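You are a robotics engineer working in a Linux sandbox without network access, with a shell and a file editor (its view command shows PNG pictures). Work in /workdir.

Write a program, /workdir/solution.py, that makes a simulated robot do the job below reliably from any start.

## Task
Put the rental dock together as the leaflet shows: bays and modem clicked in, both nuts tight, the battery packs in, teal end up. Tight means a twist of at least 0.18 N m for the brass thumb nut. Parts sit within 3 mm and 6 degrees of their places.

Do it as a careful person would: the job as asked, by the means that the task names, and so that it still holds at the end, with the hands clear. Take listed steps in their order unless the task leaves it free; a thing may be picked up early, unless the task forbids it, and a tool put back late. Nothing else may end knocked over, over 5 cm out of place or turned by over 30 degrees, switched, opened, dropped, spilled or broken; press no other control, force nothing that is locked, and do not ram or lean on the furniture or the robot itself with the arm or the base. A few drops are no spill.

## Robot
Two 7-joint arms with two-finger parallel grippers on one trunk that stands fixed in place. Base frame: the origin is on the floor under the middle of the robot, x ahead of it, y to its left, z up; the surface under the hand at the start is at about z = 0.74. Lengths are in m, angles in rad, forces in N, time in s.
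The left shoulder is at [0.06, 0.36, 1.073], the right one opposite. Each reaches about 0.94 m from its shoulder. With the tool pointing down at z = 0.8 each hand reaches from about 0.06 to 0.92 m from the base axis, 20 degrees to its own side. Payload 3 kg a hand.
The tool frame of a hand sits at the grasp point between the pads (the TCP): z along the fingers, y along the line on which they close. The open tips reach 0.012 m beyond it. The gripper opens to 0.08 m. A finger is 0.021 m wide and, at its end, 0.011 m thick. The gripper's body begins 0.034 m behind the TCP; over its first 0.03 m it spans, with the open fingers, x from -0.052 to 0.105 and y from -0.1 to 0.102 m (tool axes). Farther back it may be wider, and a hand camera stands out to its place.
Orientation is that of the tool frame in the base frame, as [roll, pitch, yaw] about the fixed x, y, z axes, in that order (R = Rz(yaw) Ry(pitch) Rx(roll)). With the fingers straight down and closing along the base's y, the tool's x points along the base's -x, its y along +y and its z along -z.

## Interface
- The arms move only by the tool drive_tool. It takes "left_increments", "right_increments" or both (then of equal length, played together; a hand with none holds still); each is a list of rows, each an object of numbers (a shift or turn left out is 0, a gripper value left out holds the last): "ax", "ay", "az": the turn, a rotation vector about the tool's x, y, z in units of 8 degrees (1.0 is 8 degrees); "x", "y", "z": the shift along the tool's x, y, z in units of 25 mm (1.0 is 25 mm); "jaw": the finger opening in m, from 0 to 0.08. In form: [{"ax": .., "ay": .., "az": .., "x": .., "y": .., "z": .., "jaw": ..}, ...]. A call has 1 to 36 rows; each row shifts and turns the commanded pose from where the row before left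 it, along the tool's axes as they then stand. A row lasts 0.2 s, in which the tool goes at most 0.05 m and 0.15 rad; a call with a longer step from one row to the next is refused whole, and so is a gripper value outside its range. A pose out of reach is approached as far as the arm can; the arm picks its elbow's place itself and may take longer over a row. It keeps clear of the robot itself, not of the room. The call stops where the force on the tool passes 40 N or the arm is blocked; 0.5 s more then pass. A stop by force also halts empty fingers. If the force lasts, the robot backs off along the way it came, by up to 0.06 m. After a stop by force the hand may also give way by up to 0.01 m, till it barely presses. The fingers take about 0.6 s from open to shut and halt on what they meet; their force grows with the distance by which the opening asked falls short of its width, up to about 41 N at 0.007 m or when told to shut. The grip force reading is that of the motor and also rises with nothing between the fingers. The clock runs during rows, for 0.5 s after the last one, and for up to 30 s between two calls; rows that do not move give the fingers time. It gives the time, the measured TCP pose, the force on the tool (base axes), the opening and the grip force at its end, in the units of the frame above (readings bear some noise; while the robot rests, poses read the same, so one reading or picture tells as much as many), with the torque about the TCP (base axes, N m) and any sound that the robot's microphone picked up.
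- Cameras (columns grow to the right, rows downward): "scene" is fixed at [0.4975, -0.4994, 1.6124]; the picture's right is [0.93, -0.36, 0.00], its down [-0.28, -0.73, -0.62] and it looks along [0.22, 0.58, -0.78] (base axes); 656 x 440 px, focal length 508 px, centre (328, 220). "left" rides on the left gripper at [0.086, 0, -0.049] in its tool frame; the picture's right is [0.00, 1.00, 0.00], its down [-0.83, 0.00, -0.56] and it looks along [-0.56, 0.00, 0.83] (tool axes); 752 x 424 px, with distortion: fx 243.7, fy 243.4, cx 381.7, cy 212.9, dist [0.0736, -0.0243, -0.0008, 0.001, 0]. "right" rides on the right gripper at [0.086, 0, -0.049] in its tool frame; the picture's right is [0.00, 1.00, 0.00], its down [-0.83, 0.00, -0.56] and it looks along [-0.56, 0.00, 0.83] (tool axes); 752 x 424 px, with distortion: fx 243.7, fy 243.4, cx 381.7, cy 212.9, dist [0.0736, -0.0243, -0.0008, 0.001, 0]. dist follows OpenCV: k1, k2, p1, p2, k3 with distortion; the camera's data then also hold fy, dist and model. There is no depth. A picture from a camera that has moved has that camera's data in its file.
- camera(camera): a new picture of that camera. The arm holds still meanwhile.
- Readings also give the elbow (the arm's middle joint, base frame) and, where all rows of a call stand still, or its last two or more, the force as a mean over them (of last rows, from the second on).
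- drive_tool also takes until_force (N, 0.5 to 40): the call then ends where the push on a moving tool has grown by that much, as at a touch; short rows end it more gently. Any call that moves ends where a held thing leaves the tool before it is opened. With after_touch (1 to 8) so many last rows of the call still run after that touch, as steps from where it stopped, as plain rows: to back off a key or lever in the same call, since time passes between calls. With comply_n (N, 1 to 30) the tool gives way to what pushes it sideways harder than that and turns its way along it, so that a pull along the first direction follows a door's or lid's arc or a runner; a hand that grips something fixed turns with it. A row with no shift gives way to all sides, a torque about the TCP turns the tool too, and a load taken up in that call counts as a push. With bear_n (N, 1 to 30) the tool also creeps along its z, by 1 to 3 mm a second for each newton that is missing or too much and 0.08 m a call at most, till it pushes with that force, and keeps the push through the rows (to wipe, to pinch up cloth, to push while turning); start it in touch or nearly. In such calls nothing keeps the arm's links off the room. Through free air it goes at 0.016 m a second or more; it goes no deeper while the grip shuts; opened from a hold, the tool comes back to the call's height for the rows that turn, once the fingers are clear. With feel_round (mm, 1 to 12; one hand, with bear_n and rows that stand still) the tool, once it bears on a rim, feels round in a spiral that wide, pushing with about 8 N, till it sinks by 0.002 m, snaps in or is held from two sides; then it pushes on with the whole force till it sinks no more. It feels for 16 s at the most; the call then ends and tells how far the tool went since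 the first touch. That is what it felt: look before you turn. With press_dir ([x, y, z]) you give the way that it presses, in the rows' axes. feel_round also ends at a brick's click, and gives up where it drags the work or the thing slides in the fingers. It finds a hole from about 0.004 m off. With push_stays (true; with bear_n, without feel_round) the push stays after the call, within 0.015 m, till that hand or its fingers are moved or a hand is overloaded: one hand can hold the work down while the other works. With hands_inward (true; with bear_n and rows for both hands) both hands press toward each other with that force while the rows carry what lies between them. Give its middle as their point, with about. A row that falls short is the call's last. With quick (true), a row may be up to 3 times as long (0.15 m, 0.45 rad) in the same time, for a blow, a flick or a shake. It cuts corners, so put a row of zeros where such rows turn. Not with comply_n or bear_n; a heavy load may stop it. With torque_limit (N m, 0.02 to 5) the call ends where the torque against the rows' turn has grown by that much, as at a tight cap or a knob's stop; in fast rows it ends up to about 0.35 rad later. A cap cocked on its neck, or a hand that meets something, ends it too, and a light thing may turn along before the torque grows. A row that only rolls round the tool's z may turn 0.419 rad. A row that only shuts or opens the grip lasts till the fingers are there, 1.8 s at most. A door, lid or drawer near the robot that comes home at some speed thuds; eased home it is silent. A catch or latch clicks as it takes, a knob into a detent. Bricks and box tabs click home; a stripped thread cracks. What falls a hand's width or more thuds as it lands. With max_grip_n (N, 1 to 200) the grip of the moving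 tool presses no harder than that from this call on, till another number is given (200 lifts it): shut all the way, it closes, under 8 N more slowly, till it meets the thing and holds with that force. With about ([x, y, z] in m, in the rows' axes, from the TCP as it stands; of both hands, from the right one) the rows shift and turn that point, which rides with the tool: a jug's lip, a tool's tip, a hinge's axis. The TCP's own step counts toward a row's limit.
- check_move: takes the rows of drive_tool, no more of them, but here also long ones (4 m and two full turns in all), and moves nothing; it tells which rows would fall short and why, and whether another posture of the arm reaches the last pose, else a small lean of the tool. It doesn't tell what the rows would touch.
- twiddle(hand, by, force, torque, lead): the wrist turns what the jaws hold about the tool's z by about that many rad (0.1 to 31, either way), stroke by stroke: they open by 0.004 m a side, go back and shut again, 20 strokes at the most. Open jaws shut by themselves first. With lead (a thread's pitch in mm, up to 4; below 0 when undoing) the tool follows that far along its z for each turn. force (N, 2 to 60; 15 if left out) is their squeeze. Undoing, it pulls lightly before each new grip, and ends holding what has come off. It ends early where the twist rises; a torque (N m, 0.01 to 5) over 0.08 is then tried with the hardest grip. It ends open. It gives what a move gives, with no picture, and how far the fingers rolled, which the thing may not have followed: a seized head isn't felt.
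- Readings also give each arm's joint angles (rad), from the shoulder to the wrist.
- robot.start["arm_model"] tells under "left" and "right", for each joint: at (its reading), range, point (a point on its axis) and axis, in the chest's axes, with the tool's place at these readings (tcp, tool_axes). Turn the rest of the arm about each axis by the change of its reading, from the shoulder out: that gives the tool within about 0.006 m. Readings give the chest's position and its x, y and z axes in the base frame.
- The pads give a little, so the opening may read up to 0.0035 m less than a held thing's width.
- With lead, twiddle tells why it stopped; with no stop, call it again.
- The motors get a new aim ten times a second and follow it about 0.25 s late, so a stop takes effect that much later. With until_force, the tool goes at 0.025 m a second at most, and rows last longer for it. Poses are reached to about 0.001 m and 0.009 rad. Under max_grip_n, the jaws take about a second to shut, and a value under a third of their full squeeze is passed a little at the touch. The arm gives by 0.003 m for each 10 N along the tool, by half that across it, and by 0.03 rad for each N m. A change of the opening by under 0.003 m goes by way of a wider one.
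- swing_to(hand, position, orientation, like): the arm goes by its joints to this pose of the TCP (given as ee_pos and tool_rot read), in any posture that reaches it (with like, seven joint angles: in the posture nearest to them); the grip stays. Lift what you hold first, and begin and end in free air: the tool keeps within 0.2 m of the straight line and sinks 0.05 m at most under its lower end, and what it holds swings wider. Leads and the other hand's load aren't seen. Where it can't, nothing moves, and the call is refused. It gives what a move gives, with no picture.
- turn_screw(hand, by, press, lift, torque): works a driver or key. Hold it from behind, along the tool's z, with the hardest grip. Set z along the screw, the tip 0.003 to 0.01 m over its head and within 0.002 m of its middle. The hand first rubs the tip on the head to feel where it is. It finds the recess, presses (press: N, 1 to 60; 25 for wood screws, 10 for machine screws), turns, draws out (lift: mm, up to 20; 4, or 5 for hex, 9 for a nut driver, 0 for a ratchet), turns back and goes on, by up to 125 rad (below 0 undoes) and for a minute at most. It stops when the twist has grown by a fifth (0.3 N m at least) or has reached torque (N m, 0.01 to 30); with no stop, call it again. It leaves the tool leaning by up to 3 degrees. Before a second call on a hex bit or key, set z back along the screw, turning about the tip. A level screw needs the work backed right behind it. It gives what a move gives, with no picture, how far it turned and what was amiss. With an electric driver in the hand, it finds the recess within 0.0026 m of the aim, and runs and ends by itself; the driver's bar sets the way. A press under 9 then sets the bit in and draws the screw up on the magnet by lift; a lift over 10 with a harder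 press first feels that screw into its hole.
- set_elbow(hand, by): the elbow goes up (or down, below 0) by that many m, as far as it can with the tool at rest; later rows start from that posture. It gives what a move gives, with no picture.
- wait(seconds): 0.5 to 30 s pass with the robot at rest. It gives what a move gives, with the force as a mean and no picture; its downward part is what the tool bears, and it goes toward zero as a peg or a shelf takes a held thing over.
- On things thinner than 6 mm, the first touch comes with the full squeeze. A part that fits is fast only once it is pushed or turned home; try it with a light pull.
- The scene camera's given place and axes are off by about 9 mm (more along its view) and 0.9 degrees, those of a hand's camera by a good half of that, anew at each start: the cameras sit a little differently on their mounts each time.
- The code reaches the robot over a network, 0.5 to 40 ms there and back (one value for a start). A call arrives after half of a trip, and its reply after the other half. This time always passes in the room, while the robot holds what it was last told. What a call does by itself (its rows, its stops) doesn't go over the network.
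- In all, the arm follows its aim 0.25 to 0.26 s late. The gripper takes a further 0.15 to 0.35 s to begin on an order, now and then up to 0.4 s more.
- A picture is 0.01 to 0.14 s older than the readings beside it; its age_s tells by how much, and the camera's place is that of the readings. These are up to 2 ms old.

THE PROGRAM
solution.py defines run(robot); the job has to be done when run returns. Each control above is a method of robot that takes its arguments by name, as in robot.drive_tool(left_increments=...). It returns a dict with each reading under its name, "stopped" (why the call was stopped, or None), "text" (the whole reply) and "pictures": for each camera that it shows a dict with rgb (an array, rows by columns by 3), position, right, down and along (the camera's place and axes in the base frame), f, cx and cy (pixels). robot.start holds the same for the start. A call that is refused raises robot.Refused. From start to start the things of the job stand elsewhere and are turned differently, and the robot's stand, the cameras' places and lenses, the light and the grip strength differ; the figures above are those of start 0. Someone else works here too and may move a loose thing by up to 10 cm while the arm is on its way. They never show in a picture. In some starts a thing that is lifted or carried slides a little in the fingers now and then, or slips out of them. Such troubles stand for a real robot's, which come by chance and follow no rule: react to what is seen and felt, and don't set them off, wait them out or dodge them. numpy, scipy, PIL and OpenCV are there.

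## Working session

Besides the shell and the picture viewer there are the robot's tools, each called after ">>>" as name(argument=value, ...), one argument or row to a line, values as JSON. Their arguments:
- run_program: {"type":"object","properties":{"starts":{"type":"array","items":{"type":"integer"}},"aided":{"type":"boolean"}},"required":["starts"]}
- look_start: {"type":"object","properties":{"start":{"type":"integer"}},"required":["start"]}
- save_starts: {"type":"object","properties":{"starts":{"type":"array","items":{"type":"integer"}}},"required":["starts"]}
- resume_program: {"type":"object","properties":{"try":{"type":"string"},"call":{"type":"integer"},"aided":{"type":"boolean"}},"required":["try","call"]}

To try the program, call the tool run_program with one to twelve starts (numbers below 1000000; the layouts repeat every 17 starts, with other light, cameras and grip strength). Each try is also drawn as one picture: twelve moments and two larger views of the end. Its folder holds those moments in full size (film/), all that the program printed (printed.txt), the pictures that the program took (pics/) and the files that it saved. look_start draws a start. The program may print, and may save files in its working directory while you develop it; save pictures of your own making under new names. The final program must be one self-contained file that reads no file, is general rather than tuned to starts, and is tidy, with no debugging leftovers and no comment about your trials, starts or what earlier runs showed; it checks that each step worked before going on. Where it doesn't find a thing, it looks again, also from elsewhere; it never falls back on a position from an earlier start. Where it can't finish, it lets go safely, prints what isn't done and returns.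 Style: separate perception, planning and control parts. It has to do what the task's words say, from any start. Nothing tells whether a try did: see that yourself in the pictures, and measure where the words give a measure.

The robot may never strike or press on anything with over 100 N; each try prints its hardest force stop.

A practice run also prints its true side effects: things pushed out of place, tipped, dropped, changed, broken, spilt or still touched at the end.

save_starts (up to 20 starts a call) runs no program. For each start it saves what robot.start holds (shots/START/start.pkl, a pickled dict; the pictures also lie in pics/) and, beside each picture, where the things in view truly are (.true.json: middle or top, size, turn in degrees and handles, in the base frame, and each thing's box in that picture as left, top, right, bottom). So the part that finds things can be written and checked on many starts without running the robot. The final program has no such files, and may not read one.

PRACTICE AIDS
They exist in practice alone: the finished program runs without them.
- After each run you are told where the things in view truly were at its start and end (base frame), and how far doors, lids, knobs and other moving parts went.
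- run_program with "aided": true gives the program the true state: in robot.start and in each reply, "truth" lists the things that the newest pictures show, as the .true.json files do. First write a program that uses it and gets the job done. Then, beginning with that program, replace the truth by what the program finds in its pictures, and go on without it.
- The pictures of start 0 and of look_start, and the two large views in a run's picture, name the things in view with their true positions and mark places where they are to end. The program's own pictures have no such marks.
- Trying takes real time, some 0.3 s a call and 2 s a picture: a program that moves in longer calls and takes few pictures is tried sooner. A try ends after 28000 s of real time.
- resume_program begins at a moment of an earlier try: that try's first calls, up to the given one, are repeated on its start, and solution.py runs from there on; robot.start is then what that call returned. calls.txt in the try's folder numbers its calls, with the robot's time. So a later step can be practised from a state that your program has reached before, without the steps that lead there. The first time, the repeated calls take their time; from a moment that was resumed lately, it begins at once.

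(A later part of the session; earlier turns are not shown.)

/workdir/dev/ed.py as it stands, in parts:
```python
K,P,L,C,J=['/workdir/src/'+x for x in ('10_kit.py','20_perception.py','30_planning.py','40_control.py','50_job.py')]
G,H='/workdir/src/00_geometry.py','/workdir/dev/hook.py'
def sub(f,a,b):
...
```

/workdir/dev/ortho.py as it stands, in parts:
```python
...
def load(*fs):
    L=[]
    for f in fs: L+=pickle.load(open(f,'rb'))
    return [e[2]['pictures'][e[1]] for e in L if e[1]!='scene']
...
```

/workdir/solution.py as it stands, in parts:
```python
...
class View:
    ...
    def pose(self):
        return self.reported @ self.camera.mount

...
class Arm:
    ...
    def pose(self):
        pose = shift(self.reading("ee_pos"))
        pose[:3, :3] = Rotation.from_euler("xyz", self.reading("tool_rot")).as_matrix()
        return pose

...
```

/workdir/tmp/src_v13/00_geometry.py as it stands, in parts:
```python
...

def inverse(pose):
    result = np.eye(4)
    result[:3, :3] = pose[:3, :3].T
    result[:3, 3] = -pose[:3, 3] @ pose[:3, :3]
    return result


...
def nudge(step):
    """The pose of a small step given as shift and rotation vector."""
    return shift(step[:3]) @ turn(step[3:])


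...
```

```bash
cd /workdir && md5sum solution.py tmp/solution_v13.py && for s in 92 96 109 110; do echo "--- $s"; grep -E "TRUE|TROUBLE|REFUSED|inspect|torqu" runs/042_start$s/dev.txt | sed -E 's/ +/ /g; s/drive . torqu=0.22 \([^)]*\)/wedge/' | cut -c1-95; done
```

```text
6f8f0628a454cf2d4f78e3fa823cb137  solution.py
ad2dd6187e209f6d6291414bfddca22b  tmp/solution_v13.py
--- 92
 122 177 inspect (-0.3 -0.1 -0.6) tilt 0.2
 158 227 wedge F (1.0 0.6 -0.2) T-0.34 w 0.0553 row 16: the torque grew by the amount asked
 162 235 inspect (0.2 0.6 0.1) tilt 0.3
 164 236 TRUE after (48.0 1.0 48.0) tilt 0 yaw 1.0
 168 299 TRUE later (48.0 1.0 48.0) tilt 0 yaw 1.0
 189 321 inspect (3.6 0.0 -0.0) tilt 4.2
 191 323 TRUE leaned (52.0 0.0 48.0) tilt 4 yaw 0.0
 210 345 wedge F (0.8 0.0 0.7) T-0.10 w 0.0554 row 16: the torque grew by the amount asked
 214 354 inspect (1.5 0.4 0.2) tilt 1.2
 216 356 TRUE after (49.0 1.0 48.0) tilt 1 yaw 0.0
 220 418 TRUE later (49.0 1.0 48.0) tilt 1 yaw 0.0
 244 448 inspect (-3.3 0.4 -0.1) tilt 3.9
 246 449 TRUE leaned (45.0 0.0 48.0) tilt 4 yaw 0.0
 265 475 wedge F (-0.8 -0.3 1.2) T-0.10 w 0.0556 row 15: the torque grew by the amount asked
 269 483 inspect (1.3 -0.0 0.2) tilt 0.5
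 271 484 TRUE after (49.0 0.0 48.0) tilt 1 yaw 1.0
 275 547 TRUE later (49.0 0.0 48.0) tilt 1 yaw 1.0
 295 573 inspect (3.5 -0.4 -0.1) tilt 3.7
 297 575 TRUE leaned (51.0 0.0 48.0) tilt 4 yaw 0.0
 318 603 wedge F (-0.6 -0.1 1.2) T-0.07 w 0.0553 row 15: the torque grew by the amount asked
 322 612 inspect (-0.7 0.1 0.0) tilt 1.1
 324 613 TRUE after (47.0 1.0 48.0) tilt 1 yaw 1.0
 328 675 TRUE later (47.0 1.0 48.0) tilt 1 yaw 1.0
 349 698 inspect (-3.2 -0.6 0.0) tilt 4.1
 351 699 TRUE leaned (45.0 0.0 48.0) tilt 4 yaw 0.0
 374 725 wedge F (0.0 1.2 -0.4) T-0.10 w 0.055 row 16: the torque grew by the amount asked
 378 733 inspect (-0.8 -0.5 0.1) tilt 1.4
 380 735 TRUE after (47.0 0.0 48.0) tilt 1 yaw 0.0
 384 797 TRUE later (47.0 0.0 48.0) tilt 1 yaw 0.0
 407 822 inspect (3.1 0.1 0.1) tilt 3.3
 409 824 TRUE leaned (51.0 0.0 48.0) tilt 4 yaw 0.0
 432 853 wedge F (-1.2 0.7 0.5) T-0.10 w 0.0554 row 14: the torque grew by the amount asked
 436 862 inspect (-1.3 6.0 -0.3) tilt 0.0
 452 883 TROUBLE in seize the hand does not get down to the sign
 490 935 wedge F (0.3 0.6 0.8) T-0.11 w 0.0554 row 13: the torque grew by the amount asked
 494 943 inspect (1.0 -0.1 -0.2) tilt 1.0
 498 950 TRUE after (49.0 1.0 48.0) tilt 1 yaw 0.0
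 502 1012 TRUE later (49.0 1.0 48.0) tilt 1 yaw 0.0
--- 96
 121 168 inspect (0.5 0.5 -0.4) tilt 0.0
 154 211 wedge F (-0.1 0.0 0.3) T-0.23 w 0.055 row 16: the torque grew by the amount asked
 158 219 inspect (1.7 0.6 0.0) tilt 1.7
 160 221 TRUE after (50.0 0.0 48.0) tilt 2 yaw 0.0
 164 283 TRUE later (50.0 0.0 48.0) tilt 2 yaw 0.0
 183 308 inspect (2.1 0.6 -0.4) tilt 3.1
 185 310 TRUE leaned (50.0 1.0 48.0) tilt 3 yaw 0.0
 203 331 wedge F (-1.2 -0.1 0.8) T-0.02 w 0.0552 row 16: the torque grew by the amount asked
 207 339 inspect (-1.8 -0.4 -0.3) tilt 1.0
 209 340 TRUE after (46.0 0.0 48.0) tilt 2 yaw 1.0
 213 403 TRUE later (46.0 0.0 48.0) tilt 2 yaw 1.0
 233 424 inspect (-3.7 0.2 -0.5) tilt 3.9
 235 426 TRUE leaned (44.0 0.0 48.0) tilt 4 yaw 0.0
 254 451 wedge F (0.1 0.3 0.7) T-0.10 w 0.0551 row 14: the torque grew by the amount asked
 258 458 inspect (0.8 0.0 0.0) tilt 0.5
 260 460 TRUE after (49.0 1.0 48.0) tilt 1 yaw 1.0
 264 522 TRUE later (49.0 1.0 48.0) tilt 1 yaw 1.0
 284 548 inspect (2.6 -0.2 -0.3) tilt 4.0
 286 549 TRUE leaned (51.0 0.0 48.0) tilt 4 yaw 0.0
 309 579 wedge F (0.0 -0.2 -0.6) T-0.10 w 0.0553 row 19: the torque grew by the amount asked
 313 587 inspect (0.2 -0.3 -0.0) tilt 0.4
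 315 589 TRUE after (48.0 1.0 48.0) tilt 0 yaw 1.0
 319 651 TRUE later (48.0 1.0 48.0) tilt 0 yaw 1.0
 340 674 inspect (-2.6 0.1 0.0) tilt 3.4
 342 675 TRUE leaned (45.0 0.0 48.0) tilt 3 yaw 0.0
 365 704 wedge F (-0.2 -0.5 -0.4) T-0.09 w 0.0553 row 16: the torque grew by the amount asked
 369 712 inspect (-0.2 0.2 -0.6) tilt 0.0
 371 714 TRUE after (48.0 0.0 48.0) tilt 0 yaw 1.0
 375 776 TRUE later (48.0 0.0 48.0) tilt 0 yaw 1.0
 394 802 inspect (2.1 0.2 -0.1) tilt 1.0
 396 803 TRUE leaned (50.0 0.0 48.0) tilt 3 yaw 0.0
 398 804 TRUE after (50.0 0.0 48.0) tilt 3 yaw 0.0
 402 866 TRUE later (50.0 0.0 48.0) tilt 3 yaw 0.0
--- 109
 129 177 inspect (0.4 -0.4 -0.4) tilt 0.1
 162 224 wedge F (-1.6 -0.4 -0.6) T-0.05 w 0.0548 row 10: the torque grew by the amount asked
 166 231 inspect (-0.3 -0.0 -0.1) tilt 0.4
 168 232 TRUE after (48.0 0.0 48.0) tilt 0 yaw 0.0
 172 294 TRUE later (48.0 0.0 48.0) tilt 0 yaw 0.0
 191 315 inspect (3.3 0.2 -0.2) tilt 4.5
 193 316 TRUE leaned (51.0 0.0 48.0) tilt 4 yaw 0.0
 214 344 wedge F (0.4 0.5 1.3) T-0.04 w 0.0548 row 18: the torque grew by the amount asked
 219 354 inspect (0.3 0.5 0.0) tilt 0.2
 221 355 TRUE after (48.0 1.0 48.0) tilt 0 yaw 1.0
 225 417 TRUE later (48.0 1.0 48.0) tilt 0 yaw 1.0
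 245 443 inspect (-2.8 -0.2 -0.4) tilt 3.9
 247 444 TRUE leaned (46.0 0.0 48.0) tilt 3 yaw 0.0
 268 468 wedge F (0.5 -0.2 0.3) T-0.10 w 0.0553 row 8: the torque grew by the amount asked
 272 473 inspect (-0.4 -0.4 -0.0) tilt 0.6
 274 475 TRUE after (48.0 -1.0 48.0) tilt 0 yaw 1.0
 278 537 TRUE later (48.0 -1.0 48.0) tilt 0 yaw 1.0
 297 557 inspect (3.1 0.6 -0.3) tilt 4.3
 299 559 TRUE leaned (52.0 0.0 48.0) tilt 4 yaw 0.0
 319 581 wedge F (0.9 -0.1 -0.1) T-0.12 w 0.0551 row 17: the torque grew by the amount asked
 323 588 inspect (2.5 0.2 -0.3) tilt 3.3
 342 610 wedge F (-0.2 0.3 -0.1) T-0.07 w 0.0548 row 11: the torque grew by the amount asked
 346 616 inspect (-0.4 -0.2 -0.2) tilt 0.5
 348 618 TRUE after (48.0 0.0 48.0) tilt 0 yaw 1.0
 352 680 TRUE later (48.0 0.0 48.0) tilt 0 yaw 1.0
 375 708 inspect (-2.9 -0.6 -0.2) tilt 4.2
 377 710 TRUE leaned (45.0 -1.0 48.0) tilt 4 yaw 0.0
 397 736 wedge F (-0.6 0.8 0.8) T-0.12 w 0.0549 row 13: the torque grew by the amount asked
 401 744 inspect (-0.9 -0.4 -0.3) tilt 0.0
 403 746 TRUE after (47.0 0.0 48.0) tilt 1 yaw 1.0
 407 808 TRUE later (47.0 0.0 48.0) tilt 1 yaw 1.0
 430 832 inspect (1.6 0.2 1.3) tilt 0.0
 432 833 TRUE leaned (51.0 0.0 48.0) tilt 3 yaw 0.0
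 434 834 TRUE after (51.0 0.0 48.0) tilt 3 yaw 0.0
 438 896 TRUE later (51.0 0.0 48.0) tilt 3 yaw 0.0
--- 110
 119 171 inspect (0.9 -0.3 -0.2) tilt 0.2
 147 212 wedge F (0.1 0.4 0.2) T-0.33 w 0.0552 row 6: the torque grew by the amount asked
 151 218 inspect (1.3 -0.1 -0.1) tilt 1.2
 153 220 TRUE after (49.0 1.0 48.0) tilt 2 yaw 0.0
 157 282 TRUE later (49.0 1.0 48.0) tilt 2 yaw 0.0
 178 309 inspect (2.2 -0.6 -0.1) tilt 3.4
 180 310 TRUE leaned (50.0 0.0 48.0) tilt 3 yaw 0.0
 198 331 wedge F (-0.9 0.2 -0.1) T-0.07 w 0.055 row 18: the torque grew by the amount asked
 202 339 inspect (0.1 0.1 -0.2) tilt 0.3
 204 341 TRUE after (48.0 1.0 48.0) tilt 0 yaw 1.0
 208 403 TRUE later (48.0 1.0 48.0) tilt 0 yaw 1.0
 228 430 inspect (-3.3 -0.4 -0.3) tilt 4.5
 230 431 TRUE leaned (45.0 0.0 48.0) tilt 4 yaw 0.0
 248 453 wedge F (0.0 -0.5 -0.7) T-0.12 w 0.0548 row 17: the torque grew by the amount asked
 252 461 inspect (0.2 0.3 -0.1) tilt 0.4
 254 463 TRUE after (48.0 1.0 48.0) tilt 0 yaw 1.0
 258 525 TRUE later (48.0 1.0 48.0) tilt 0 yaw 1.0
 278 551 inspect (2.6 0.3 -0.3) tilt 4.0
 280 553 TRUE leaned (51.0 0.0 48.0) tilt 3 yaw 0.0
 298 574 wedge F (-0.3 0.1 -0.3) T-0.16 w 0.0553 row 18: the torque grew by the amount asked
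 302 582 inspect (2.8 -0.1 -0.4) tilt 3.0
 320 608 wedge F (0.3 0.0 0.2) T-0.04 w 0.0552 row 10: the torque grew by the amount asked
 324 615 inspect (0.3 0.4 -0.1) tilt 1.0
 326 616 TRUE after (48.0 0.0 48.0) tilt 0 yaw 1.0
 330 678 TRUE later (48.0 0.0 48.0) tilt 0 yaw 1.0
 352 702 inspect (-3.3 0.8 -0.2) tilt 4.2
 354 704 TRUE leaned (45.0 0.0 48.0) tilt 3 yaw 0.0
 377 729 wedge F (-1.3 -0.4 0.4) T-0.09 w 0.0548 row 13: the torque grew by the amount asked
 381 737 inspect (1.2 0.1 -0.8) tilt 8.5
 404 762 wedge F (-0.5 0.1 0.6) T-0.05 w 0.0558 row 15: the torque grew by the amount asked
 408 770 TROUBLE in inspect the sign is not seen in its place
 423 790 TRUE after (47.0 1.0 48.0) tilt 2 yaw 0.0
 427 852 TRUE later (47.0 1.0 48.0) tilt 2 yaw 0.0
 447 878 inspect (3.2 -0.2 -0.2) tilt 3.8
 449 879 TRUE leaned (52.0 -1.0 48.0) tilt 4 yaw 0.0
 467 902 wedge F (0.2 0.2 -0.8) T-0.10 w 0.0547 row 15: the torque grew by the amount asked
 471 909 inspect (-2.1 0.3 -0.2) tilt 2.8
 491 936 wedge F (0.2 -0.8 0.1) T-0.01 w 0.055 row 17: the torque grew by the amount asked
 495 944 inspect (-0.8 0.2 -0.0) tilt 0.4
 497 945 TRUE after (47.0 1.0 48.0) tilt 1 yaw 1.0
 501 1007 TRUE later (47.0 1.0 48.0) tilt 1 yaw 1.0
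```

```bash
cd /workdir && cp tmp/solution_v13.py solution.py && md5sum solution.py && python dev/brief.py 042_start92 409 500 | grep -v case | cut -c1-150; echo; python dev/brief.py 042_start110 354 425 | grep -v case | cut -c1-150; echo;  python dev/brief.py 042_start109 405 436 | grep -v case | cut -c1-150; echo; python dev/brief.py 042_start96 375 400 | grep -v case | cut -c1-150
```

```text
ad2dd6187e209f6d6291414bfddca22b  solution.py
409 824 TRUE leaned (51.0 0.0 48.0) tilt 4 yaw 0.0
409 824 == sign state 12 real 997
410 824 plan right sign direct from (0.701 0.061 0.855) t3 w56 o64 lean 0.0/0.1 yaw 3.2/3.1 cost 0.00 1s
414 832 follow#60 sign ok 0.98/175 d (-0.9 0.2 -0.2) (-0.0 0.2 -0.3) err(0.2 1.1 -0.6) y0 tilt3.5/4
420 838 follow#61 sign ok 0.98/334 d (-0.0 -0.1 0.3) (0.0 0.2 -0.1) err(0.1 1.0 -0.3) y0 tilt3.8/4
425 841 drive r until=4 (0.7027 0.0602 0.9077) F (0.2 -0.1 0.4) T-0.04 w 0.0642
427 847 took 0.0554 20.8
429 848 follow#62 sign held ok 0.93/163 d (0.1 0.9 0.2) (0.0 -0.0 0.0) err(0.2 1.2 -0.1) y-0 tilt3.2/4
430 848 drive r until=4 (0.6965 0.0599 0.9085) F (1.7 -0.3 0.1) T-0.05 w 0.0554
431 851 drive r until=4 (0.6964 0.0603 0.9076) F (-0.1 0.1 0.7) T0.00 w 0.0554 row 7: touch
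432 853 drive r torqu=0.22 (0.6968 0.0599 0.9076) F (-1.2 0.7 0.5) T-0.10 w 0.0554 row 14: the torque grew by the amount asked
436 862 follow#64 sign held ok 0.94/16 d (1.4 6.7 -0.3) (-5.1 2.0 2.3) err(-3.3 6.6 -0.8) y3 tilt0.0/2
436 862 inspect (-1.3 6.0 -0.3) tilt 0.0
436 862 == sign state 13 real 1055
437 862 plan right sign direct from (0.697 0.068 0.854) t0 w56 o64 lean 0.0/0.0 yaw 0.1/0.0 cost 0.00 1s
441 870 follow#65 sign ok 0.88/34 d (1.9 -0.3 0.0) (-0.0 -0.0 0.1) err(-1.5 6.3 -0.8) y3 tilt0.0/2
447 877 follow#66 sign ok 0.88/51 d (0.1 0.1 0.0) (0.0 0.0 -0.1) err(-1.4 6.4 -0.8) y3 tilt0.0/2
452 880 drive r until=4 (0.7031 0.0721 0.9217) F (-0.4 -0.5 0.2) T-0.05 w 0.0642 row 10: touch
452 883 TROUBLE in seize the hand does not get down to the sign
454 885 hunt (0.699 0.067 0.854)
470 906 follow#68 pack ok 0.95/114 d (-0.3 2.5 -0.0) (0.0 -0.0 0.3) err(-0.1 3.1 0.1) y0 tilt0.1/0
470 906 stock#69 3 views 5s missing []
470 906 sign (0.700 0.061 0.855) 0.88 err(-0.6 0.2 -0.1) y-0 tilt3.3/3
470 906 == sign state 14 real 1106
471 906 plan left sign direct from (0.700 0.061 0.855) t3 w56 o64 lean 0.1/0.0 yaw -3.1/-3.1 cost 0.00 4s
476 917 follow#70 sign ok 0.98/177 d (0.1 0.3 -0.9) (-0.2 -0.1 -0.1) err(-0.5 0.5 -1.0) y-0 tilt3.2/3
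480 922 follow#71 sign ok 0.97/357 d (-0.1 0.2 0.6) (-0.0 0.4 0.2) err(-0.6 0.6 -0.4) y-0 tilt3.6/3
483 924 drive l until=4 (0.7024 0.0612 0.9057) F (0.6 0.7 1.2) T0.03 w 0.064
485 930 took 0.0554 21.3
487 931 follow#72 sign held ok 0.88/174 d (-0.1 1.3 0.1) (0.0 0.0 -0.0) err(-0.7 1.0 -0.3) y-0 tilt3.6/3
488 931 drive l until=4 (0.6973 0.0606 0.9064) F (-0.2 0.1 1.1) T0.02 w 0.0554
489 934 drive l until=4 (0.6969 0.0602 0.9060) F (0.0 0.0 -0.1) T-0.04 w 0.0554 row 6: touch
490 935 drive l torqu=0.22 (0.6965 0.0588 0.9064) F (0.3 0.6 0.8) T-0.11 w 0.0554 row 13: the torque grew by the amount asked
494 943 follow#74 sign held ok 0.99/163 d (0.6 0.1 -0.2) (-0.1 0.8 -0.4) err(-0.4 0.3 -0.7) y1 tilt1.0/1
494 943 inspect (1.0 -0.1 -0.2) tilt 1.0
494 943 == sign state 15 real 1161
498 950 TRUE after (49.0 1.0 48.0) tilt 1 yaw 0.0

354 704 TRUE leaned (45.0 0.0 48.0) tilt 3 yaw 0.0
354 704 == sign state 11 real 895
355 704 plan right sign direct from (0.694 -0.139 0.855) t4 w56 o64 lean 0.1/0.1 yaw 0.0/0.0 cost 0.00 1s
359 708 follow#56 sign ok 0.94/116 d (0.1 -0.1 -0.4) (0.1 0.5 0.0) err(0.3 -0.5 -0.6) y0 tilt3.7/3
365 714 follow#57 sign ok 0.96/227 d (0.0 0.1 0.1) (0.0 -0.1 0.1) err(0.3 -0.4 -0.5) y0 tilt3.8/3
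370 717 drive r until=4 (0.6912 -0.1391 0.9072) F (0.1 -0.3 -0.4) T0.01 w 0.064
372 723 took 0.0548 43.3
374 724 follow#58 sign held ok 0.91/138 d (0.0 -1.2 0.1) (-0.0 -0.0 0.0) err(0.3 -1.3 -0.3) y0 tilt4.3/3
375 724 drive r until=4 (0.6969 -0.1394 0.9086) F (-2.9 0.0 -0.6) T0.09 w 0.0548
376 727 drive r until=4 (0.6976 -0.1394 0.9075) F (-3.2 -1.5 3.0) T0.06 w 0.0548
377 729 drive r torqu=0.22 (0.6975 -0.1391 0.9075) F (-1.3 -0.4 0.4) T-0.09 w 0.0548 row 13: the torque grew by the amount asked
381 737 follow#60 sign held ok 0.92/96 d (-0.5 0.0 -0.7) (0.0 -0.3 0.3) err(0.5 -1.0 -0.8) y1 tilt8.5/0
381 737 inspect (1.2 0.1 -0.8) tilt 8.5
381 737 == sign state 12 real 949
382 737 plan right sign direct from (0.700 -0.140 0.854) t9 w56 o64 lean 0.2/0.3 yaw 0.0/0.0 cost 0.00 1s
386 741 follow#61 sign ok 0.97/95 d (-1.2 -0.0 -0.7) (-0.1 2.8 -0.1) err(-0.7 -1.0 -1.5) y1 tilt8.0/0
392 747 follow#62 sign ok 0.98/200 d (-0.1 -0.0 0.4) (-0.0 0.2 -0.4) err(-0.8 -1.0 -1.1) y0 tilt8.0/0
397 751 drive r until=4 (0.6982 -0.1395 0.9028) F (-0.3 0.1 0.5) T0.02 w 0.064
399 756 took 0.0565 42.5
401 757 follow#63 sign held ok 0.51/59 d (0.5 -3.7 2.9) (0.0 -0.1 0.0) err(-0.4 1.8 1.6) y-1 tilt14.7/3
402 757 drive r until=4 (0.6993 -0.1407 0.9073) F (-0.4 -2.6 3.9) T0.02 w 0.0558 row 10: touch
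403 761 drive r until=4 (0.6984 -0.1412 0.9073) F (0.3 0.4 0.9) T0.01 w 0.0558 row 4: touch
404 762 drive r torqu=0.22 (0.6983 -0.1413 0.9074) F (-0.5 0.1 0.6) T-0.05 w 0.0558 row 15: the torque grew by the amount asked
408 770 follow#65 sign held LOST 0.06/108 d (0.0 0.0 0.0) (0.0 0.0 -0.0) err(-4.1 -2.2 -1.5) y1 tilt13.6/2
408 770 TROUBLE in inspect the sign is not seen in its place
408 770 hunt (0.693 -0.140 0.853)
421 784 stock#67 3 views 5s missing []
421 784 sign (0.697 -0.139 0.855) 0.87 err(-0.5 -1.0 -0.3) y1 tilt1.4/2
421 784 == sign state 13 real 1022
423 790 TRUE after (47.0 1.0 48.0) tilt 2 yaw 0.0

407 808 TRUE later (47.0 0.0 48.0) tilt 1 yaw 1.0
408 808 plan right sign direct from (0.697 0.060 0.855) t0 w56 o64 lean 0.0/0.0 yaw 3.2/3.1 cost 0.00 1s
413 812 follow#61 sign ok 0.98/178 d (0.2 -0.0 -0.0) (-0.0 -0.0 -0.4) err(-0.4 0.5 -0.1) y0 tilt0.0/1
419 818 follow#62 sign ok 0.98/361 d (-0.0 -0.1 -0.0) (0.0 0.0 0.2) err(-0.4 0.5 -0.1) y0 tilt0.0/1
423 821 drive r until=4 (0.6966 0.0594 0.9071) F (0.2 0.1 0.1) T0.04 w 0.064
425 826 took 0.0549 40.8
430 832 follow#64 sign held ok 0.85/13 d (-0.6 -0.2 1.2) (0.2 -0.5 0.0) err(-1.6 0.8 1.5) y0 tilt0.0/3
430 832 inspect (1.6 0.2 1.3) tilt 0.0
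432 833 TRUE leaned (51.0 0.0 48.0) tilt 3 yaw 0.0
432 833 == sign state 13 real 1028
434 834 TRUE after (51.0 0.0 48.0) tilt 3 yaw 0.0

375 776 TRUE later (48.0 0.0 48.0) tilt 0 yaw 1.0
376 776 plan right sign direct from (0.699 -0.039 0.855) t0 w56 o64 lean 0.0/0.0 yaw 0.0/0.0 cost 0.00 1s
381 785 follow#56 sign ok 0.96/120 d (0.8 0.2 0.0) (0.0 0.0 -0.2) err(0.7 -0.3 -0.4) y0 tilt0.0/0
384 789 follow#57 sign ok 0.95/237 d (0.2 -0.1 0.0) (-0.0 -0.0 0.1) err(1.0 -0.4 -0.4) y1 tilt0.0/0
386 790 drive r until=4 (0.6994 -0.0395 0.9067) F (1.1 -0.1 0.8) T-0.03 w 0.064
388 795 took 0.055 32.7
394 802 follow#59 sign held ok 0.98/112 d (0.2 0.1 -0.0) (0.1 -0.2 -0.2) err(1.0 -0.5 0.0) y-0 tilt1.0/3
394 802 inspect (2.1 0.2 -0.1) tilt 1.0
396 803 TRUE leaned (50.0 0.0 48.0) tilt 3 yaw 0.0
396 803 == sign state 12 real 997
398 804 TRUE after (50.0 0.0 48.0) tilt 3 yaw 0.0
```

```bash
cd /workdir && python - <<'E'
import pickle,numpy as np
for s in (92,96,109,110):
    d=pickle.load(open(f'runs/042_start{s}/dev.pkl','rb'))
    e=[abs(f['after'][:3,:3]@f['after'][:3,:3].T-np.eye(3)).max() for f in d['follows'] if f.get('spread') is not None and len(f['spread'])==1]
    print(s,' '.join('%.0e'%x for x in e))
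E
python - <<'E'
p='/workdir/src/00_geometry.py'; s=open(p).read()
a='''def inverse(pose):
    result = np.eye(4)
    result[:3, :3] = pose[:3, :3].T
    result[:3, 3] = -pose[:3, 3] @ pose[:3, :3]
    return result
'''
assert a in s
s=s.replace(a,'''def inverse(pose):
    return np.linalg.inv(pose)
''')
open(p,'w').write(s)
E
python mk.py final && diff tmp/solution_v13.py solution.py; python - <<'E'
import numpy as np
for f in ('tmp/solution_v13.py','solution.py'):
    g={}; exec(open('/workdir/'+f).read(),g); inv,nudge=g['inverse'],g['nudge']; r=np.random.default_rng(0); p=nudge(r.normal(size=6)); out=[]
    for k in range(40):
        m=p@nudge(r.normal(size=6)*0.01)@inv(p); q=m@p; fr=m@p; p=fr@nudge(r.normal(size=6)*0.01)@inv(fr)@q
        out.append(abs(p[:3,:3]@p[:3,:3].T-np.eye(3)).max())
        if out[-1]>1: break
    print(f,len(out),'%.0e'%out[-1])
E
```

```text
92 3e-14 3e-14 5e-13 1e-11 2e-10 3e-09 6e-08 1e-06 2e-05 3e-04 6e-03 1e-01 6e-14
96 6e-14 2e-14 4e-13 7e-12 1e-10 2e-09 4e-08 7e-07 1e-05 2e-04 4e-03
109 7e-14 3e-14 5e-13 9e-12 2e-10 3e-09 5e-08 9e-07 2e-05 3e-04 6e-03 1e-01
110 8e-14 1e-13 2e-12 3e-11 6e-10 1e-08 2e-07 4e-06 6e-05 1e-03 2e-02 4e-02 4e-15 1e-13 2e-12
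37,40c37
<     result = np.eye(4)
<     result[:3, :3] = pose[:3, :3].T
<     result[:3, 3] = -pose[:3, 3] @ pose[:3, :3]
<     return result
---
>     return np.linalg.inv(pose)
1916a1914,1919
>     def straighten(self, arm, goal):
>         """Sets the held part upright in its place without taking it out."""
>         self.check_load(arm, [arm.look()])
>         for height in (MM, -2 * MM):
>             arm.feel(raised(goal, height) @ inverse(arm.hold), 4, 0.5 * MM)
> 
1920,1921c1923,1926
<         in_socket = step.push and np.linalg.norm((goal - thing.pose)[:3, 3]) < step.inside
<         if not (in_socket and arm.press(step.push)):
---
>         inside = np.linalg.norm((goal - thing.pose)[:3, 3]) < step.inside
>         if inside and step.part is SIGN:
>             self.straighten(arm, goal)
>         elif not (inside and step.push and arm.press(step.push)):
tmp/solution_v13.py 17 2e+00
solution.py 40 5e-15
```

```bash
cd /workdir && cp -r src tmp/src_v14 && cp solution.py tmp/solution_v14.py && md5sum solution.py && grep -cE "open\(|truth|pickle|_log|dev hook" solution.py; awk 'length>120' solution.py | wc -l
```

```text
dcb589aba474f48cb0245912e9a36a82  solution.py
0
0
```

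>>> run_program(
  starts=[111,112,113,114,115,116,117,118,119,120,121,122],
  aided=false,
)

```text
start 111: the program ran to its end; ended at 1162 s after 709 calls; force stops 0; side effects: none; picture: runs/043_start111/film.png
truly, at the start (base frame, m): dock cover middle [0.82, -0.04, 0.771], turned -90.0 degrees; rent sign middle [0.815, -0.3, 0.803], turned -90.0 degrees; slim battery pack middle [0.625, -0.22, 0.808], turned -90.0 degrees; slim battery pack middle [0.625, -0.275, 0.808], turned -90.0 degrees; slim battery pack middle [0.625, -0.33, 0.808], turned -90.0 degrees; charging bay middle [0.527, 0.191, 0.773], turned 5.0 degrees; charging bay middle [0.542, -0.052, 0.773], turned 150.0 degrees; charging bay middle [0.859, 0.206, 0.773], turned 88.0 degrees; modem plug middle [0.576, 0.303, 0.763], turned 96.0 degrees; brass thumb nut middle [0.692, 0.266, 0.756], turned -166.0 degrees; brass thumb nut middle [0.755, 0.15, 0.756], turned 8.0 degrees; rental dock case middle [0.65, -0.04, 0.783], turned -90.0 degrees; rental dock board middle [0.735, -0.04, 0.758], turned -90.0 degrees
truly, at the end (base frame, m): dock cover middle [0.649, -0.04, 0.807], turned -91.0 degrees; rent sign middle [0.697, -0.041, 0.855], turned -90.0 degrees; slim battery pack middle [0.636, 0.004, 0.828], turned -90.0 degrees; slim battery pack middle [0.634, -0.04, 0.828], turned -91.0 degrees; slim battery pack middle [0.635, -0.086, 0.828], turned -91.0 degrees; charging bay middle [0.635, -0.04, 0.785], turned -91.0 degrees; charging bay middle [0.635, 0.005, 0.785], turned 89.0 degrees; charging bay middle [0.634, -0.086, 0.785], turned -91.0 degrees; brass thumb nut middle [0.634, -0.135, 0.808], turned 60.0 degrees; brass thumb nut middle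 [0.636, 0.055, 0.808], turned -40.0 degrees
The dock is put together.

start 112: the program ran to its end; ended at 1204 s after 759 calls; force stops 0; side effects: none; picture: runs/043_start112/film.png
truly, at the start (base frame, m): dock cover middle [0.82, 0.06, 0.771], turned -90.0 degrees; rent sign middle [0.815, -0.2, 0.803], turned -90.0 degrees; slim battery pack middle [0.625, -0.12, 0.808], turned -90.0 degrees; slim battery pack middle [0.625, -0.175, 0.808], turned -90.0 degrees; slim battery pack middle [0.625, -0.23, 0.808], turned -90.0 degrees; charging bay middle [0.568, 0.277, 0.773], turned -3.0 degrees; charging bay middle [0.669, 0.301, 0.773], turned 88.0 degrees; charging bay middle [0.818, 0.364, 0.773], turned -161.0 degrees; modem plug middle [0.607, 0.272, 0.763], turned -60.0 degrees; brass thumb nut middle [0.9, 0.206, 0.756], turned 166.0 degrees; brass thumb nut middle [0.529, 0.192, 0.756], turned 85.0 degrees; rental dock case middle [0.65, 0.06, 0.783], turned -90.0 degrees
truly, at the end (base frame, m): dock cover middle [0.655, 0.07, 0.807], turned -91.0 degrees; rent sign middle [0.704, 0.069, 0.855], turned -90.0 degrees; slim battery pack middle [0.639, 0.114, 0.828], turned -91.0 degrees; slim battery pack middle [0.639, 0.069, 0.828], turned -91.0 degrees; slim battery pack middle [0.639, 0.023, 0.828], turned -91.0 degrees; charging bay middle [0.639, 0.114, 0.785], turned -91.0 degrees; charging bay middle [0.638, 0.024, 0.785], turned 89.0 degrees; charging bay middle [0.639, 0.069, 0.785], turned -91.0 degrees; brass thumb nut middle [0.638, -0.026, 0.808], turned 11.0 degrees; brass thumb nut middle [0.64, 0.164, 0.808], turned 123.0 degrees
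bay 2: the bay slipped out of the fingers
cover: the dock is not where it was
The dock is put together.

start 113: the program ran to its end; ended at 1101 s after 662 calls; force stops 0; side effects: none; picture: runs/043_start113/film.png
truly, at the start (base frame, m): dock cover middle [0.833, 0.007, 0.771], turned 81.0 degrees; rent sign middle [0.815, -0.3, 0.803], turned -90.0 degrees; slim battery pack middle [0.625, -0.22, 0.808], turned -90.0 degrees; slim battery pack middle [0.625, -0.275, 0.808], turned -90.0 degrees; slim battery pack middle [0.625, -0.33, 0.808], turned -90.0 degrees; charging bay middle [0.806, 0.227, 0.773], turned -170.0 degrees; charging bay middle [0.737, 0.278, 0.773], turned -65.0 degrees; charging bay middle [0.664, 0.202, 0.773], turned 106.0 degrees; modem plug middle [0.542, 0.226, 0.763], turned -100.0 degrees; brass thumb nut middle [0.53, 0.168, 0.756], turned 170.0 degrees; brass thumb nut middle [0.684, 0.351, 0.751], turned 15.0 degrees; rental dock case middle [0.65, -0.04, 0.783], turned -90.0 degrees; rental dock board middle [0.735, -0.04, 0.758], turned -90.0 degrees
truly, at the end (base frame, m): dock cover middle [0.65, -0.036, 0.807], turned -90.0 degrees; rent sign middle [0.698, -0.037, 0.855], turned -89.0 degrees; slim battery pack middle [0.635, 0.009, 0.828], turned -90.0 degrees; slim battery pack middle [0.635, -0.037, 0.828], turned -90.0 degrees; slim battery pack middle [0.634, -0.083, 0.828], turned -90.0 degrees; charging bay middle [0.634, -0.036, 0.785], turned -90.0 degrees; charging bay middle [0.634, -0.082, 0.785], turned 90.0 degrees; charging bay middle [0.634, 0.009, 0.785], turned -90.0 degrees; brass thumb nut middle [0.634, 0.059, 0.808], turned 50.0 degrees; brass thumb nut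 middle [0.634, -0.131, 0.808], turned -75.0 degrees
The dock is put together.

start 114: the program ran to its end; ended at 1220 s after 739 calls; force stops 0; side effects: none; picture: runs/043_start114/film.png
truly, at the start (base frame, m): dock cover middle [0.876, -0.026, 0.771], turned 71.0 degrees; rent sign middle [0.865, -0.3, 0.803], turned -90.0 degrees; slim battery pack middle [0.675, -0.22, 0.808], turned -90.0 degrees; slim battery pack middle [0.675, -0.275, 0.808], turned -90.0 degrees; slim battery pack middle [0.675, -0.33, 0.808], turned -90.0 degrees; charging bay middle [0.669, 0.319, 0.773], turned 36.0 degrees; charging bay middle [0.587, 0.069, 0.773], turned -168.0 degrees; charging bay middle [0.833, 0.262, 0.773], turned -178.0 degrees; modem plug middle [0.587, -0.048, 0.763], turned 39.0 degrees; brass thumb nut middle [0.678, 0.219, 0.756], turned 69.0 degrees; brass thumb nut middle [0.585, 0.165, 0.756], turned -33.0 degrees; rental dock case middle [0.7, -0.04, 0.783], turned -90.0 degrees; rental dock board middle [0.785, -0.04, 0.758], turned -90.0 degrees
truly, at the end (base frame, m): dock cover middle [0.701, -0.041, 0.807], turned -90.0 degrees; rent sign middle [0.75, -0.04, 0.855], turned -89.0 degrees; slim battery pack middle [0.685, 0.004, 0.828], turned -90.0 degrees; slim battery pack middle [0.686, -0.041, 0.828], turned -90.0 degrees; slim battery pack middle [0.686, -0.086, 0.828], turned -90.0 degrees; charging bay middle [0.686, -0.086, 0.785], turned 90.0 degrees; charging bay middle [0.686, 0.004, 0.785], turned 90.0 degrees; charging bay middle [0.686, -0.041, 0.785], turned -90.0 degrees; brass thumb nut middle [0.686, -0.136, 0.808], turned 95.0 degrees; brass thumb nut middle [0.686, 0.054, 0.808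], turned -43.0 degrees
pack 2: the pack slipped out of the fingers
The dock is put together.

start 115: the program ran to its end; ended at 1112 s after 678 calls; force stops 0; side effects: none; picture: runs/043_start115/film.png
truly, at the start (base frame, m): dock cover middle [0.82, -0.04, 0.771], turned -90.0 degrees; rent sign middle [0.815, -0.3, 0.803], turned -90.0 degrees; slim battery pack middle [0.625, -0.22, 0.808], turned -90.0 degrees; slim battery pack middle [0.625, -0.275, 0.808], turned -90.0 degrees; slim battery pack middle [0.625, -0.33, 0.808], turned -90.0 degrees; charging bay middle [0.757, 0.317, 0.773], turned 42.0 degrees; charging bay middle [0.528, 0.246, 0.773], turned 9.0 degrees; charging bay middle [0.601, 0.292, 0.773], turned 144.0 degrees; modem plug middle [0.535, -0.004, 0.763], turned -83.0 degrees; brass thumb nut middle [0.634, 0.122, 0.756], turned -73.0 degrees; brass thumb nut middle [0.721, 0.223, 0.756], turned 134.0 degrees; rental dock case middle [0.65, -0.04, 0.783], turned -90.0 degrees; rental dock board middle [0.735, -0.04, 0.758], turned -90.0 degrees
truly, at the end (base frame, m): dock cover middle [0.653, -0.041, 0.807], turned -91.0 degrees; rent sign middle [0.702, -0.041, 0.855], turned -90.0 degrees; slim battery pack middle [0.638, 0.003, 0.828], turned -91.0 degrees; slim battery pack middle [0.639, -0.04, 0.828], turned -90.0 degrees; slim battery pack middle [0.638, -0.087, 0.828], turned -90.0 degrees; charging bay middle [0.637, -0.086, 0.785], turned 90.0 degrees; charging bay middle [0.638, 0.004, 0.785], turned -91.0 degrees; charging bay middle [0.638, -0.041, 0.785], turned -90.0 degrees; brass thumb nut middle [0.639, 0.054, 0.808], turned 0.0 degrees; brass thumb nut middle [0.637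, -0.136, 0.808], turned 85.0 degrees
The dock is put together.

start 116: the program ran to its end; ended at 1264 s after 768 calls; force stops 0; side effects: none; picture: runs/043_start116/film.png
truly, at the start (base frame, m): dock cover middle [0.861, -0.029, 0.771], turned -85.0 degrees; rent sign middle [0.815, -0.3, 0.803], turned -90.0 degrees; slim battery pack middle [0.625, -0.22, 0.808], turned -90.0 degrees; slim battery pack middle [0.625, -0.275, 0.808], turned -90.0 degrees; slim battery pack middle [0.625, -0.33, 0.808], turned -90.0 degrees; charging bay middle [0.537, 0.14, 0.773], turned -174.0 degrees; charging bay middle [0.644, 0.19, 0.773], turned -132.0 degrees; charging bay middle [0.696, 0.303, 0.773], turned 135.0 degrees; modem plug middle [0.756, 0.237, 0.763], turned -90.0 degrees; brass thumb nut middle [0.533, 0.209, 0.756], turned 147.0 degrees; brass thumb nut middle [0.851, 0.234, 0.756], turned 54.0 degrees; rental dock case middle [0.65, -0.04, 0.783], turned -90.0 degrees; rental dock board middle [0.735, -0.04, 0.758], turned -90.0 degrees
truly, at the end (base frame, m): dock cover middle [0.652, -0.039, 0.807], turned -87.0 degrees; rent sign middle [0.7, -0.036, 0.855], turned -86.0 degrees; slim battery pack middle [0.635, 0.006, 0.828], turned -86.0 degrees; slim battery pack middle [0.637, -0.039, 0.828], turned -86.0 degrees; slim battery pack middle [0.64, -0.085, 0.828], turned -86.0 degrees; charging bay middle [0.635, 0.006, 0.785], turned -87.0 degrees; charging bay middle [0.637, -0.039, 0.785], turned -86.0 degrees; charging bay middle [0.64, -0.084, 0.785], turned -86.0 degrees; brass thumb nut middle [0.631, 0.056, 0.808], turned -99.0 degrees; brass thumb nut middle [0.643, -0.134, 0.808], turned -81.0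 degrees
The dock is put together.

start 117: the program ran to its end; ended at 1239 s after 762 calls; force stops 0; side effects: none; picture: runs/043_start117/film.png
truly, at the start (base frame, m): dock cover middle [0.847, -0.076, 0.771], turned 109.0 degrees; rent sign middle [0.815, -0.35, 0.803], turned -90.0 degrees; slim battery pack middle [0.625, -0.27, 0.808], turned -90.0 degrees; slim battery pack middle [0.625, -0.325, 0.808], turned -90.0 degrees; slim battery pack middle [0.625, -0.38, 0.808], turned -90.0 degrees; charging bay middle [0.772, 0.26, 0.773], turned -67.0 degrees; charging bay middle [0.676, 0.274, 0.773], turned -31.0 degrees; charging bay middle [0.772, 0.174, 0.773], turned -150.0 degrees; modem plug middle [0.577, 0.054, 0.763], turned 140.0 degrees; brass thumb nut middle [0.855, 0.101, 0.756], turned -83.0 degrees; brass thumb nut middle [0.534, 0.205, 0.756], turned -111.0 degrees; rental dock case middle [0.65, -0.09, 0.783], turned -90.0 degrees; rental dock board middle [0.735, -0.09, 0.758], turned -90.0 degrees
truly, at the end (base frame, m): dock cover middle [0.648, -0.09, 0.807], turned -91.0 degrees; rent sign middle [0.696, -0.091, 0.855], turned -90.0 degrees; slim battery pack middle [0.634, -0.044, 0.829], turned -91.0 degrees; slim battery pack middle [0.633, -0.088, 0.828], turned -91.0 degrees; slim battery pack middle [0.631, -0.134, 0.828], turned 89.0 degrees; charging bay middle [0.632, -0.134, 0.785], turned 89.0 degrees; charging bay middle [0.633, -0.089, 0.785], turned 89.0 degrees; charging bay middle [0.634, -0.044, 0.786], turned -91.0 degrees; brass thumb nut middle [0.631, -0.184, 0.808], turned 154.0 degrees; brass thumb nut middle [0.634, 0.006, 0.808], turned -14.0 degrees
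bay 2: the bay slipped out of the fingers
The dock is put together.

start 118: the program ran to its end; ended at 1147 s after 667 calls; force stops 0; side effects: none; picture: runs/043_start118/film.png
truly, at the start (base frame, m): dock cover middle [0.839, -0.018, 0.771], turned 77.0 degrees; rent sign middle [0.815, -0.3, 0.803], turned -90.0 degrees; slim battery pack middle [0.625, -0.22, 0.808], turned -90.0 degrees; slim battery pack middle [0.625, -0.275, 0.808], turned -90.0 degrees; slim battery pack middle [0.625, -0.33, 0.808], turned -90.0 degrees; charging bay middle [0.629, 0.222, 0.773], turned -78.0 degrees; charging bay middle [0.848, 0.208, 0.773], turned 169.0 degrees; charging bay middle [0.542, 0.192, 0.773], turned -173.0 degrees; modem plug middle [0.552, -0.038, 0.763], turned -123.0 degrees; brass thumb nut middle [0.611, 0.311, 0.756], turned -68.0 degrees; brass thumb nut middle [0.66, 0.296, 0.756], turned 17.0 degrees; rental dock case middle [0.65, -0.04, 0.783], turned -90.0 degrees; rental dock board middle [0.735, -0.04, 0.758], turned -90.0 degrees
truly, at the end (base frame, m): dock cover middle [0.649, -0.035, 0.807], turned -90.0 degrees; rent sign middle [0.697, -0.035, 0.855], turned -89.0 degrees; slim battery pack middle [0.634, 0.008, 0.828], turned -90.0 degrees; slim battery pack middle [0.634, -0.037, 0.828], turned -90.0 degrees; slim battery pack middle [0.632, -0.081, 0.828], turned -89.0 degrees; charging bay middle [0.633, -0.036, 0.785], turned 90.0 degrees; charging bay middle [0.633, -0.081, 0.785], turned 90.0 degrees; charging bay middle [0.633, 0.009, 0.785], turned 90.0 degrees; brass thumb nut middle [0.633, -0.131, 0.808], turned -98.0 degrees; brass thumb nut middle [0.633, 0.059, 0.808], turned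 143.0 degrees
The dock is put together.

start 119: the program ran to its end; ended at 1412 s after 852 calls; force stops 0; side effects: none; picture: runs/043_start119/film.png
truly, at the start (base frame, m): dock cover middle [0.82, 0.06, 0.771], turned -90.0 degrees; rent sign middle [0.815, -0.2, 0.803], turned -90.0 degrees; slim battery pack middle [0.625, -0.12, 0.808], turned -90.0 degrees; slim battery pack middle [0.625, -0.175, 0.808], turned -90.0 degrees; slim battery pack middle [0.625, -0.23, 0.808], turned -90.0 degrees; charging bay middle [0.607, 0.225, 0.773], turned -66.0 degrees; charging bay middle [0.794, 0.343, 0.773], turned -175.0 degrees; charging bay middle [0.594, 0.43, 0.773], turned 150.0 degrees; modem plug middle [0.556, -0.028, 0.763], turned 30.0 degrees; brass thumb nut middle [0.88, 0.21, 0.756], turned -152.0 degrees; brass thumb nut middle [0.752, 0.389, 0.756], turned 79.0 degrees; rental dock case middle [0.65, 0.06, 0.783], turned -90.0 degrees; rental dock board middle [0.735, 0.06, 0.758], turned -90.0 degrees
truly, at the end (base frame, m): dock cover middle [0.653, 0.061, 0.807], turned -90.0 degrees; rent sign middle [0.701, 0.061, 0.855], turned -89.0 degrees; slim battery pack middle [0.638, 0.104, 0.828], turned -90.0 degrees; slim battery pack middle [0.638, 0.06, 0.828], turned -91.0 degrees; slim battery pack middle [0.638, 0.013, 0.828], turned -90.0 degrees; charging bay middle [0.638, 0.105, 0.785], turned -90.0 degrees; charging bay middle [0.638, 0.06, 0.785], turned -90.0 degrees; charging bay middle [0.638, 0.015, 0.785], turned 90.0 degrees; brass thumb nut middle [0.638, -0.035, 0.808], turned 45.0 degrees; brass thumb nut middle [0.638, 0.155, 0.808], turned 17.0 degrees
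bay 3: the bay slipped out of the fingers
cover: the cover slipped out of the fingers
The dock is put together.

start 120: the program ran to its end; ended at 1160 s after 701 calls; force stops 0; side effects: none; picture: runs/043_start120/film.png
truly, at the start (base frame, m): dock cover middle [0.8, -0.126, 0.771], turned 92.0 degrees; rent sign middle [0.815, -0.3, 0.803], turned -90.0 degrees; slim battery pack middle [0.625, -0.22, 0.808], turned -90.0 degrees; slim battery pack middle [0.625, -0.275, 0.808], turned -90.0 degrees; slim battery pack middle [0.625, -0.33, 0.808], turned -90.0 degrees; charging bay middle [0.865, 0.219, 0.773], turned -5.0 degrees; charging bay middle [0.789, 0.298, 0.773], turned -119.0 degrees; charging bay middle [0.6, 0.323, 0.773], turned -59.0 degrees; modem plug middle [0.818, 0.246, 0.763], turned 159.0 degrees; brass thumb nut middle [0.851, 0.15, 0.756], turned -14.0 degrees; brass thumb nut middle [0.714, 0.112, 0.756], turned 164.0 degrees; rental dock case middle [0.65, -0.04, 0.783], turned -90.0 degrees; rental dock board middle [0.735, -0.04, 0.758], turned -90.0 degrees
truly, at the end (base frame, m): dock cover middle [0.653, -0.039, 0.807], turned -90.0 degrees; rent sign middle [0.7, -0.039, 0.855], turned -89.0 degrees; slim battery pack middle [0.638, 0.006, 0.828], turned -90.0 degrees; slim battery pack middle [0.637, -0.04, 0.828], turned -89.0 degrees; slim battery pack middle [0.638, -0.085, 0.828], turned -90.0 degrees; charging bay middle [0.638, -0.084, 0.785], turned -90.0 degrees; charging bay middle [0.638, -0.039, 0.785], turned -89.0 degrees; charging bay middle [0.638, 0.006, 0.785], turned -90.0 degrees; brass thumb nut middle [0.638, -0.134, 0.808], turned -161.0 degrees; brass thumb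 nut middle [0.637, 0.056, 0.808], turned -107.0 degrees
pack 2: the pack slipped out of the fingers
The dock is put together.

start 121: the program ran to its end; ended at 1237 s after 749 calls; force stops 0; side effects: none; picture: runs/043_start121/film.png
truly, at the start (base frame, m): dock cover middle [0.884, -0.18, 0.77], turned 101.0 degrees; rent sign middle [0.865, -0.35, 0.803], turned -90.0 degrees; slim battery pack middle [0.675, -0.27, 0.808], turned -90.0 degrees; slim battery pack middle [0.675, -0.325, 0.808], turned -90.0 degrees; slim battery pack middle [0.675, -0.38, 0.808], turned -90.0 degrees; charging bay middle [0.651, 0.261, 0.773], turned -172.0 degrees; charging bay middle [0.765, 0.274, 0.773], turned -152.0 degrees; charging bay middle [0.897, 0.122, 0.773], turned 13.0 degrees; modem plug middle [0.594, 0.04, 0.763], turned 161.0 degrees; brass thumb nut middle [0.772, 0.058, 0.756], turned 165.0 degrees; brass thumb nut middle [0.705, 0.313, 0.752], turned -5.0 degrees; rental dock case middle [0.7, -0.09, 0.783], turned -90.0 degrees; rental dock board middle [0.785, -0.09, 0.758], turned -90.0 degrees
truly, at the end (base frame, m): dock cover middle [0.701, -0.09, 0.807], turned -90.0 degrees; rent sign middle [0.749, -0.091, 0.855], turned -89.0 degrees; slim battery pack middle [0.687, -0.046, 0.828], turned -90.0 degrees; slim battery pack middle [0.686, -0.09, 0.828], turned -90.0 degrees; slim battery pack middle [0.687, -0.137, 0.828], turned 90.0 degrees; charging bay middle [0.687, -0.045, 0.785], turned -90.0 degrees; charging bay middle [0.687, -0.09, 0.785], turned -90.0 degrees; charging bay middle [0.687, -0.136, 0.785], turned 90.0 degrees; brass thumb nut middle [0.687, 0.005, 0.808], turned -104.0 degrees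; brass thumb nut middle [0.686, -0.185, 0.808], turned -119.0 degrees
The dock is put together.

start 122: the program ran to its end; ended at 1106 s after 676 calls; force stops 0; side effects: none; picture: runs/043_start122/film.png
truly, at the start (base frame, m): dock cover middle [0.82, -0.04, 0.771], turned -90.0 degrees; rent sign middle [0.815, -0.3, 0.803], turned -90.0 degrees; slim battery pack middle [0.625, -0.22, 0.808], turned -90.0 degrees; slim battery pack middle [0.625, -0.275, 0.808], turned -90.0 degrees; slim battery pack middle [0.625, -0.33, 0.808], turned -90.0 degrees; charging bay middle [0.882, 0.176, 0.773], turned -37.0 degrees; charging bay middle [0.545, 0.022, 0.773], turned 177.0 degrees; charging bay middle [0.777, 0.254, 0.773], turned 66.0 degrees; modem plug middle [0.697, 0.339, 0.763], turned -131.0 degrees; brass thumb nut middle [0.609, 0.334, 0.756], turned -17.0 degrees; brass thumb nut middle [0.531, 0.136, 0.756], turned 82.0 degrees; rental dock case middle [0.65, -0.04, 0.783], turned -90.0 degrees; rental dock board middle [0.735, -0.04, 0.758], turned -90.0 degrees
truly, at the end (base frame, m): dock cover middle [0.652, -0.04, 0.807], turned -90.0 degrees; rent sign middle [0.7, -0.041, 0.855], turned -89.0 degrees; slim battery pack middle [0.638, 0.005, 0.828], turned -90.0 degrees; slim battery pack middle [0.638, -0.04, 0.828], turned -90.0 degrees; slim battery pack middle [0.638, -0.085, 0.828], turned -91.0 degrees; charging bay middle [0.637, -0.085, 0.785], turned -90.0 degrees; charging bay middle [0.637, 0.005, 0.785], turned -90.0 degrees; charging bay middle [0.637, -0.04, 0.785], turned 90.0 degrees; brass thumb nut middle [0.637, -0.135, 0.808], turned 166.0 degrees; brass thumb nut middle [0.637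, 0.055, 0.808], turned 81.0 degrees
The dock is put together.
```

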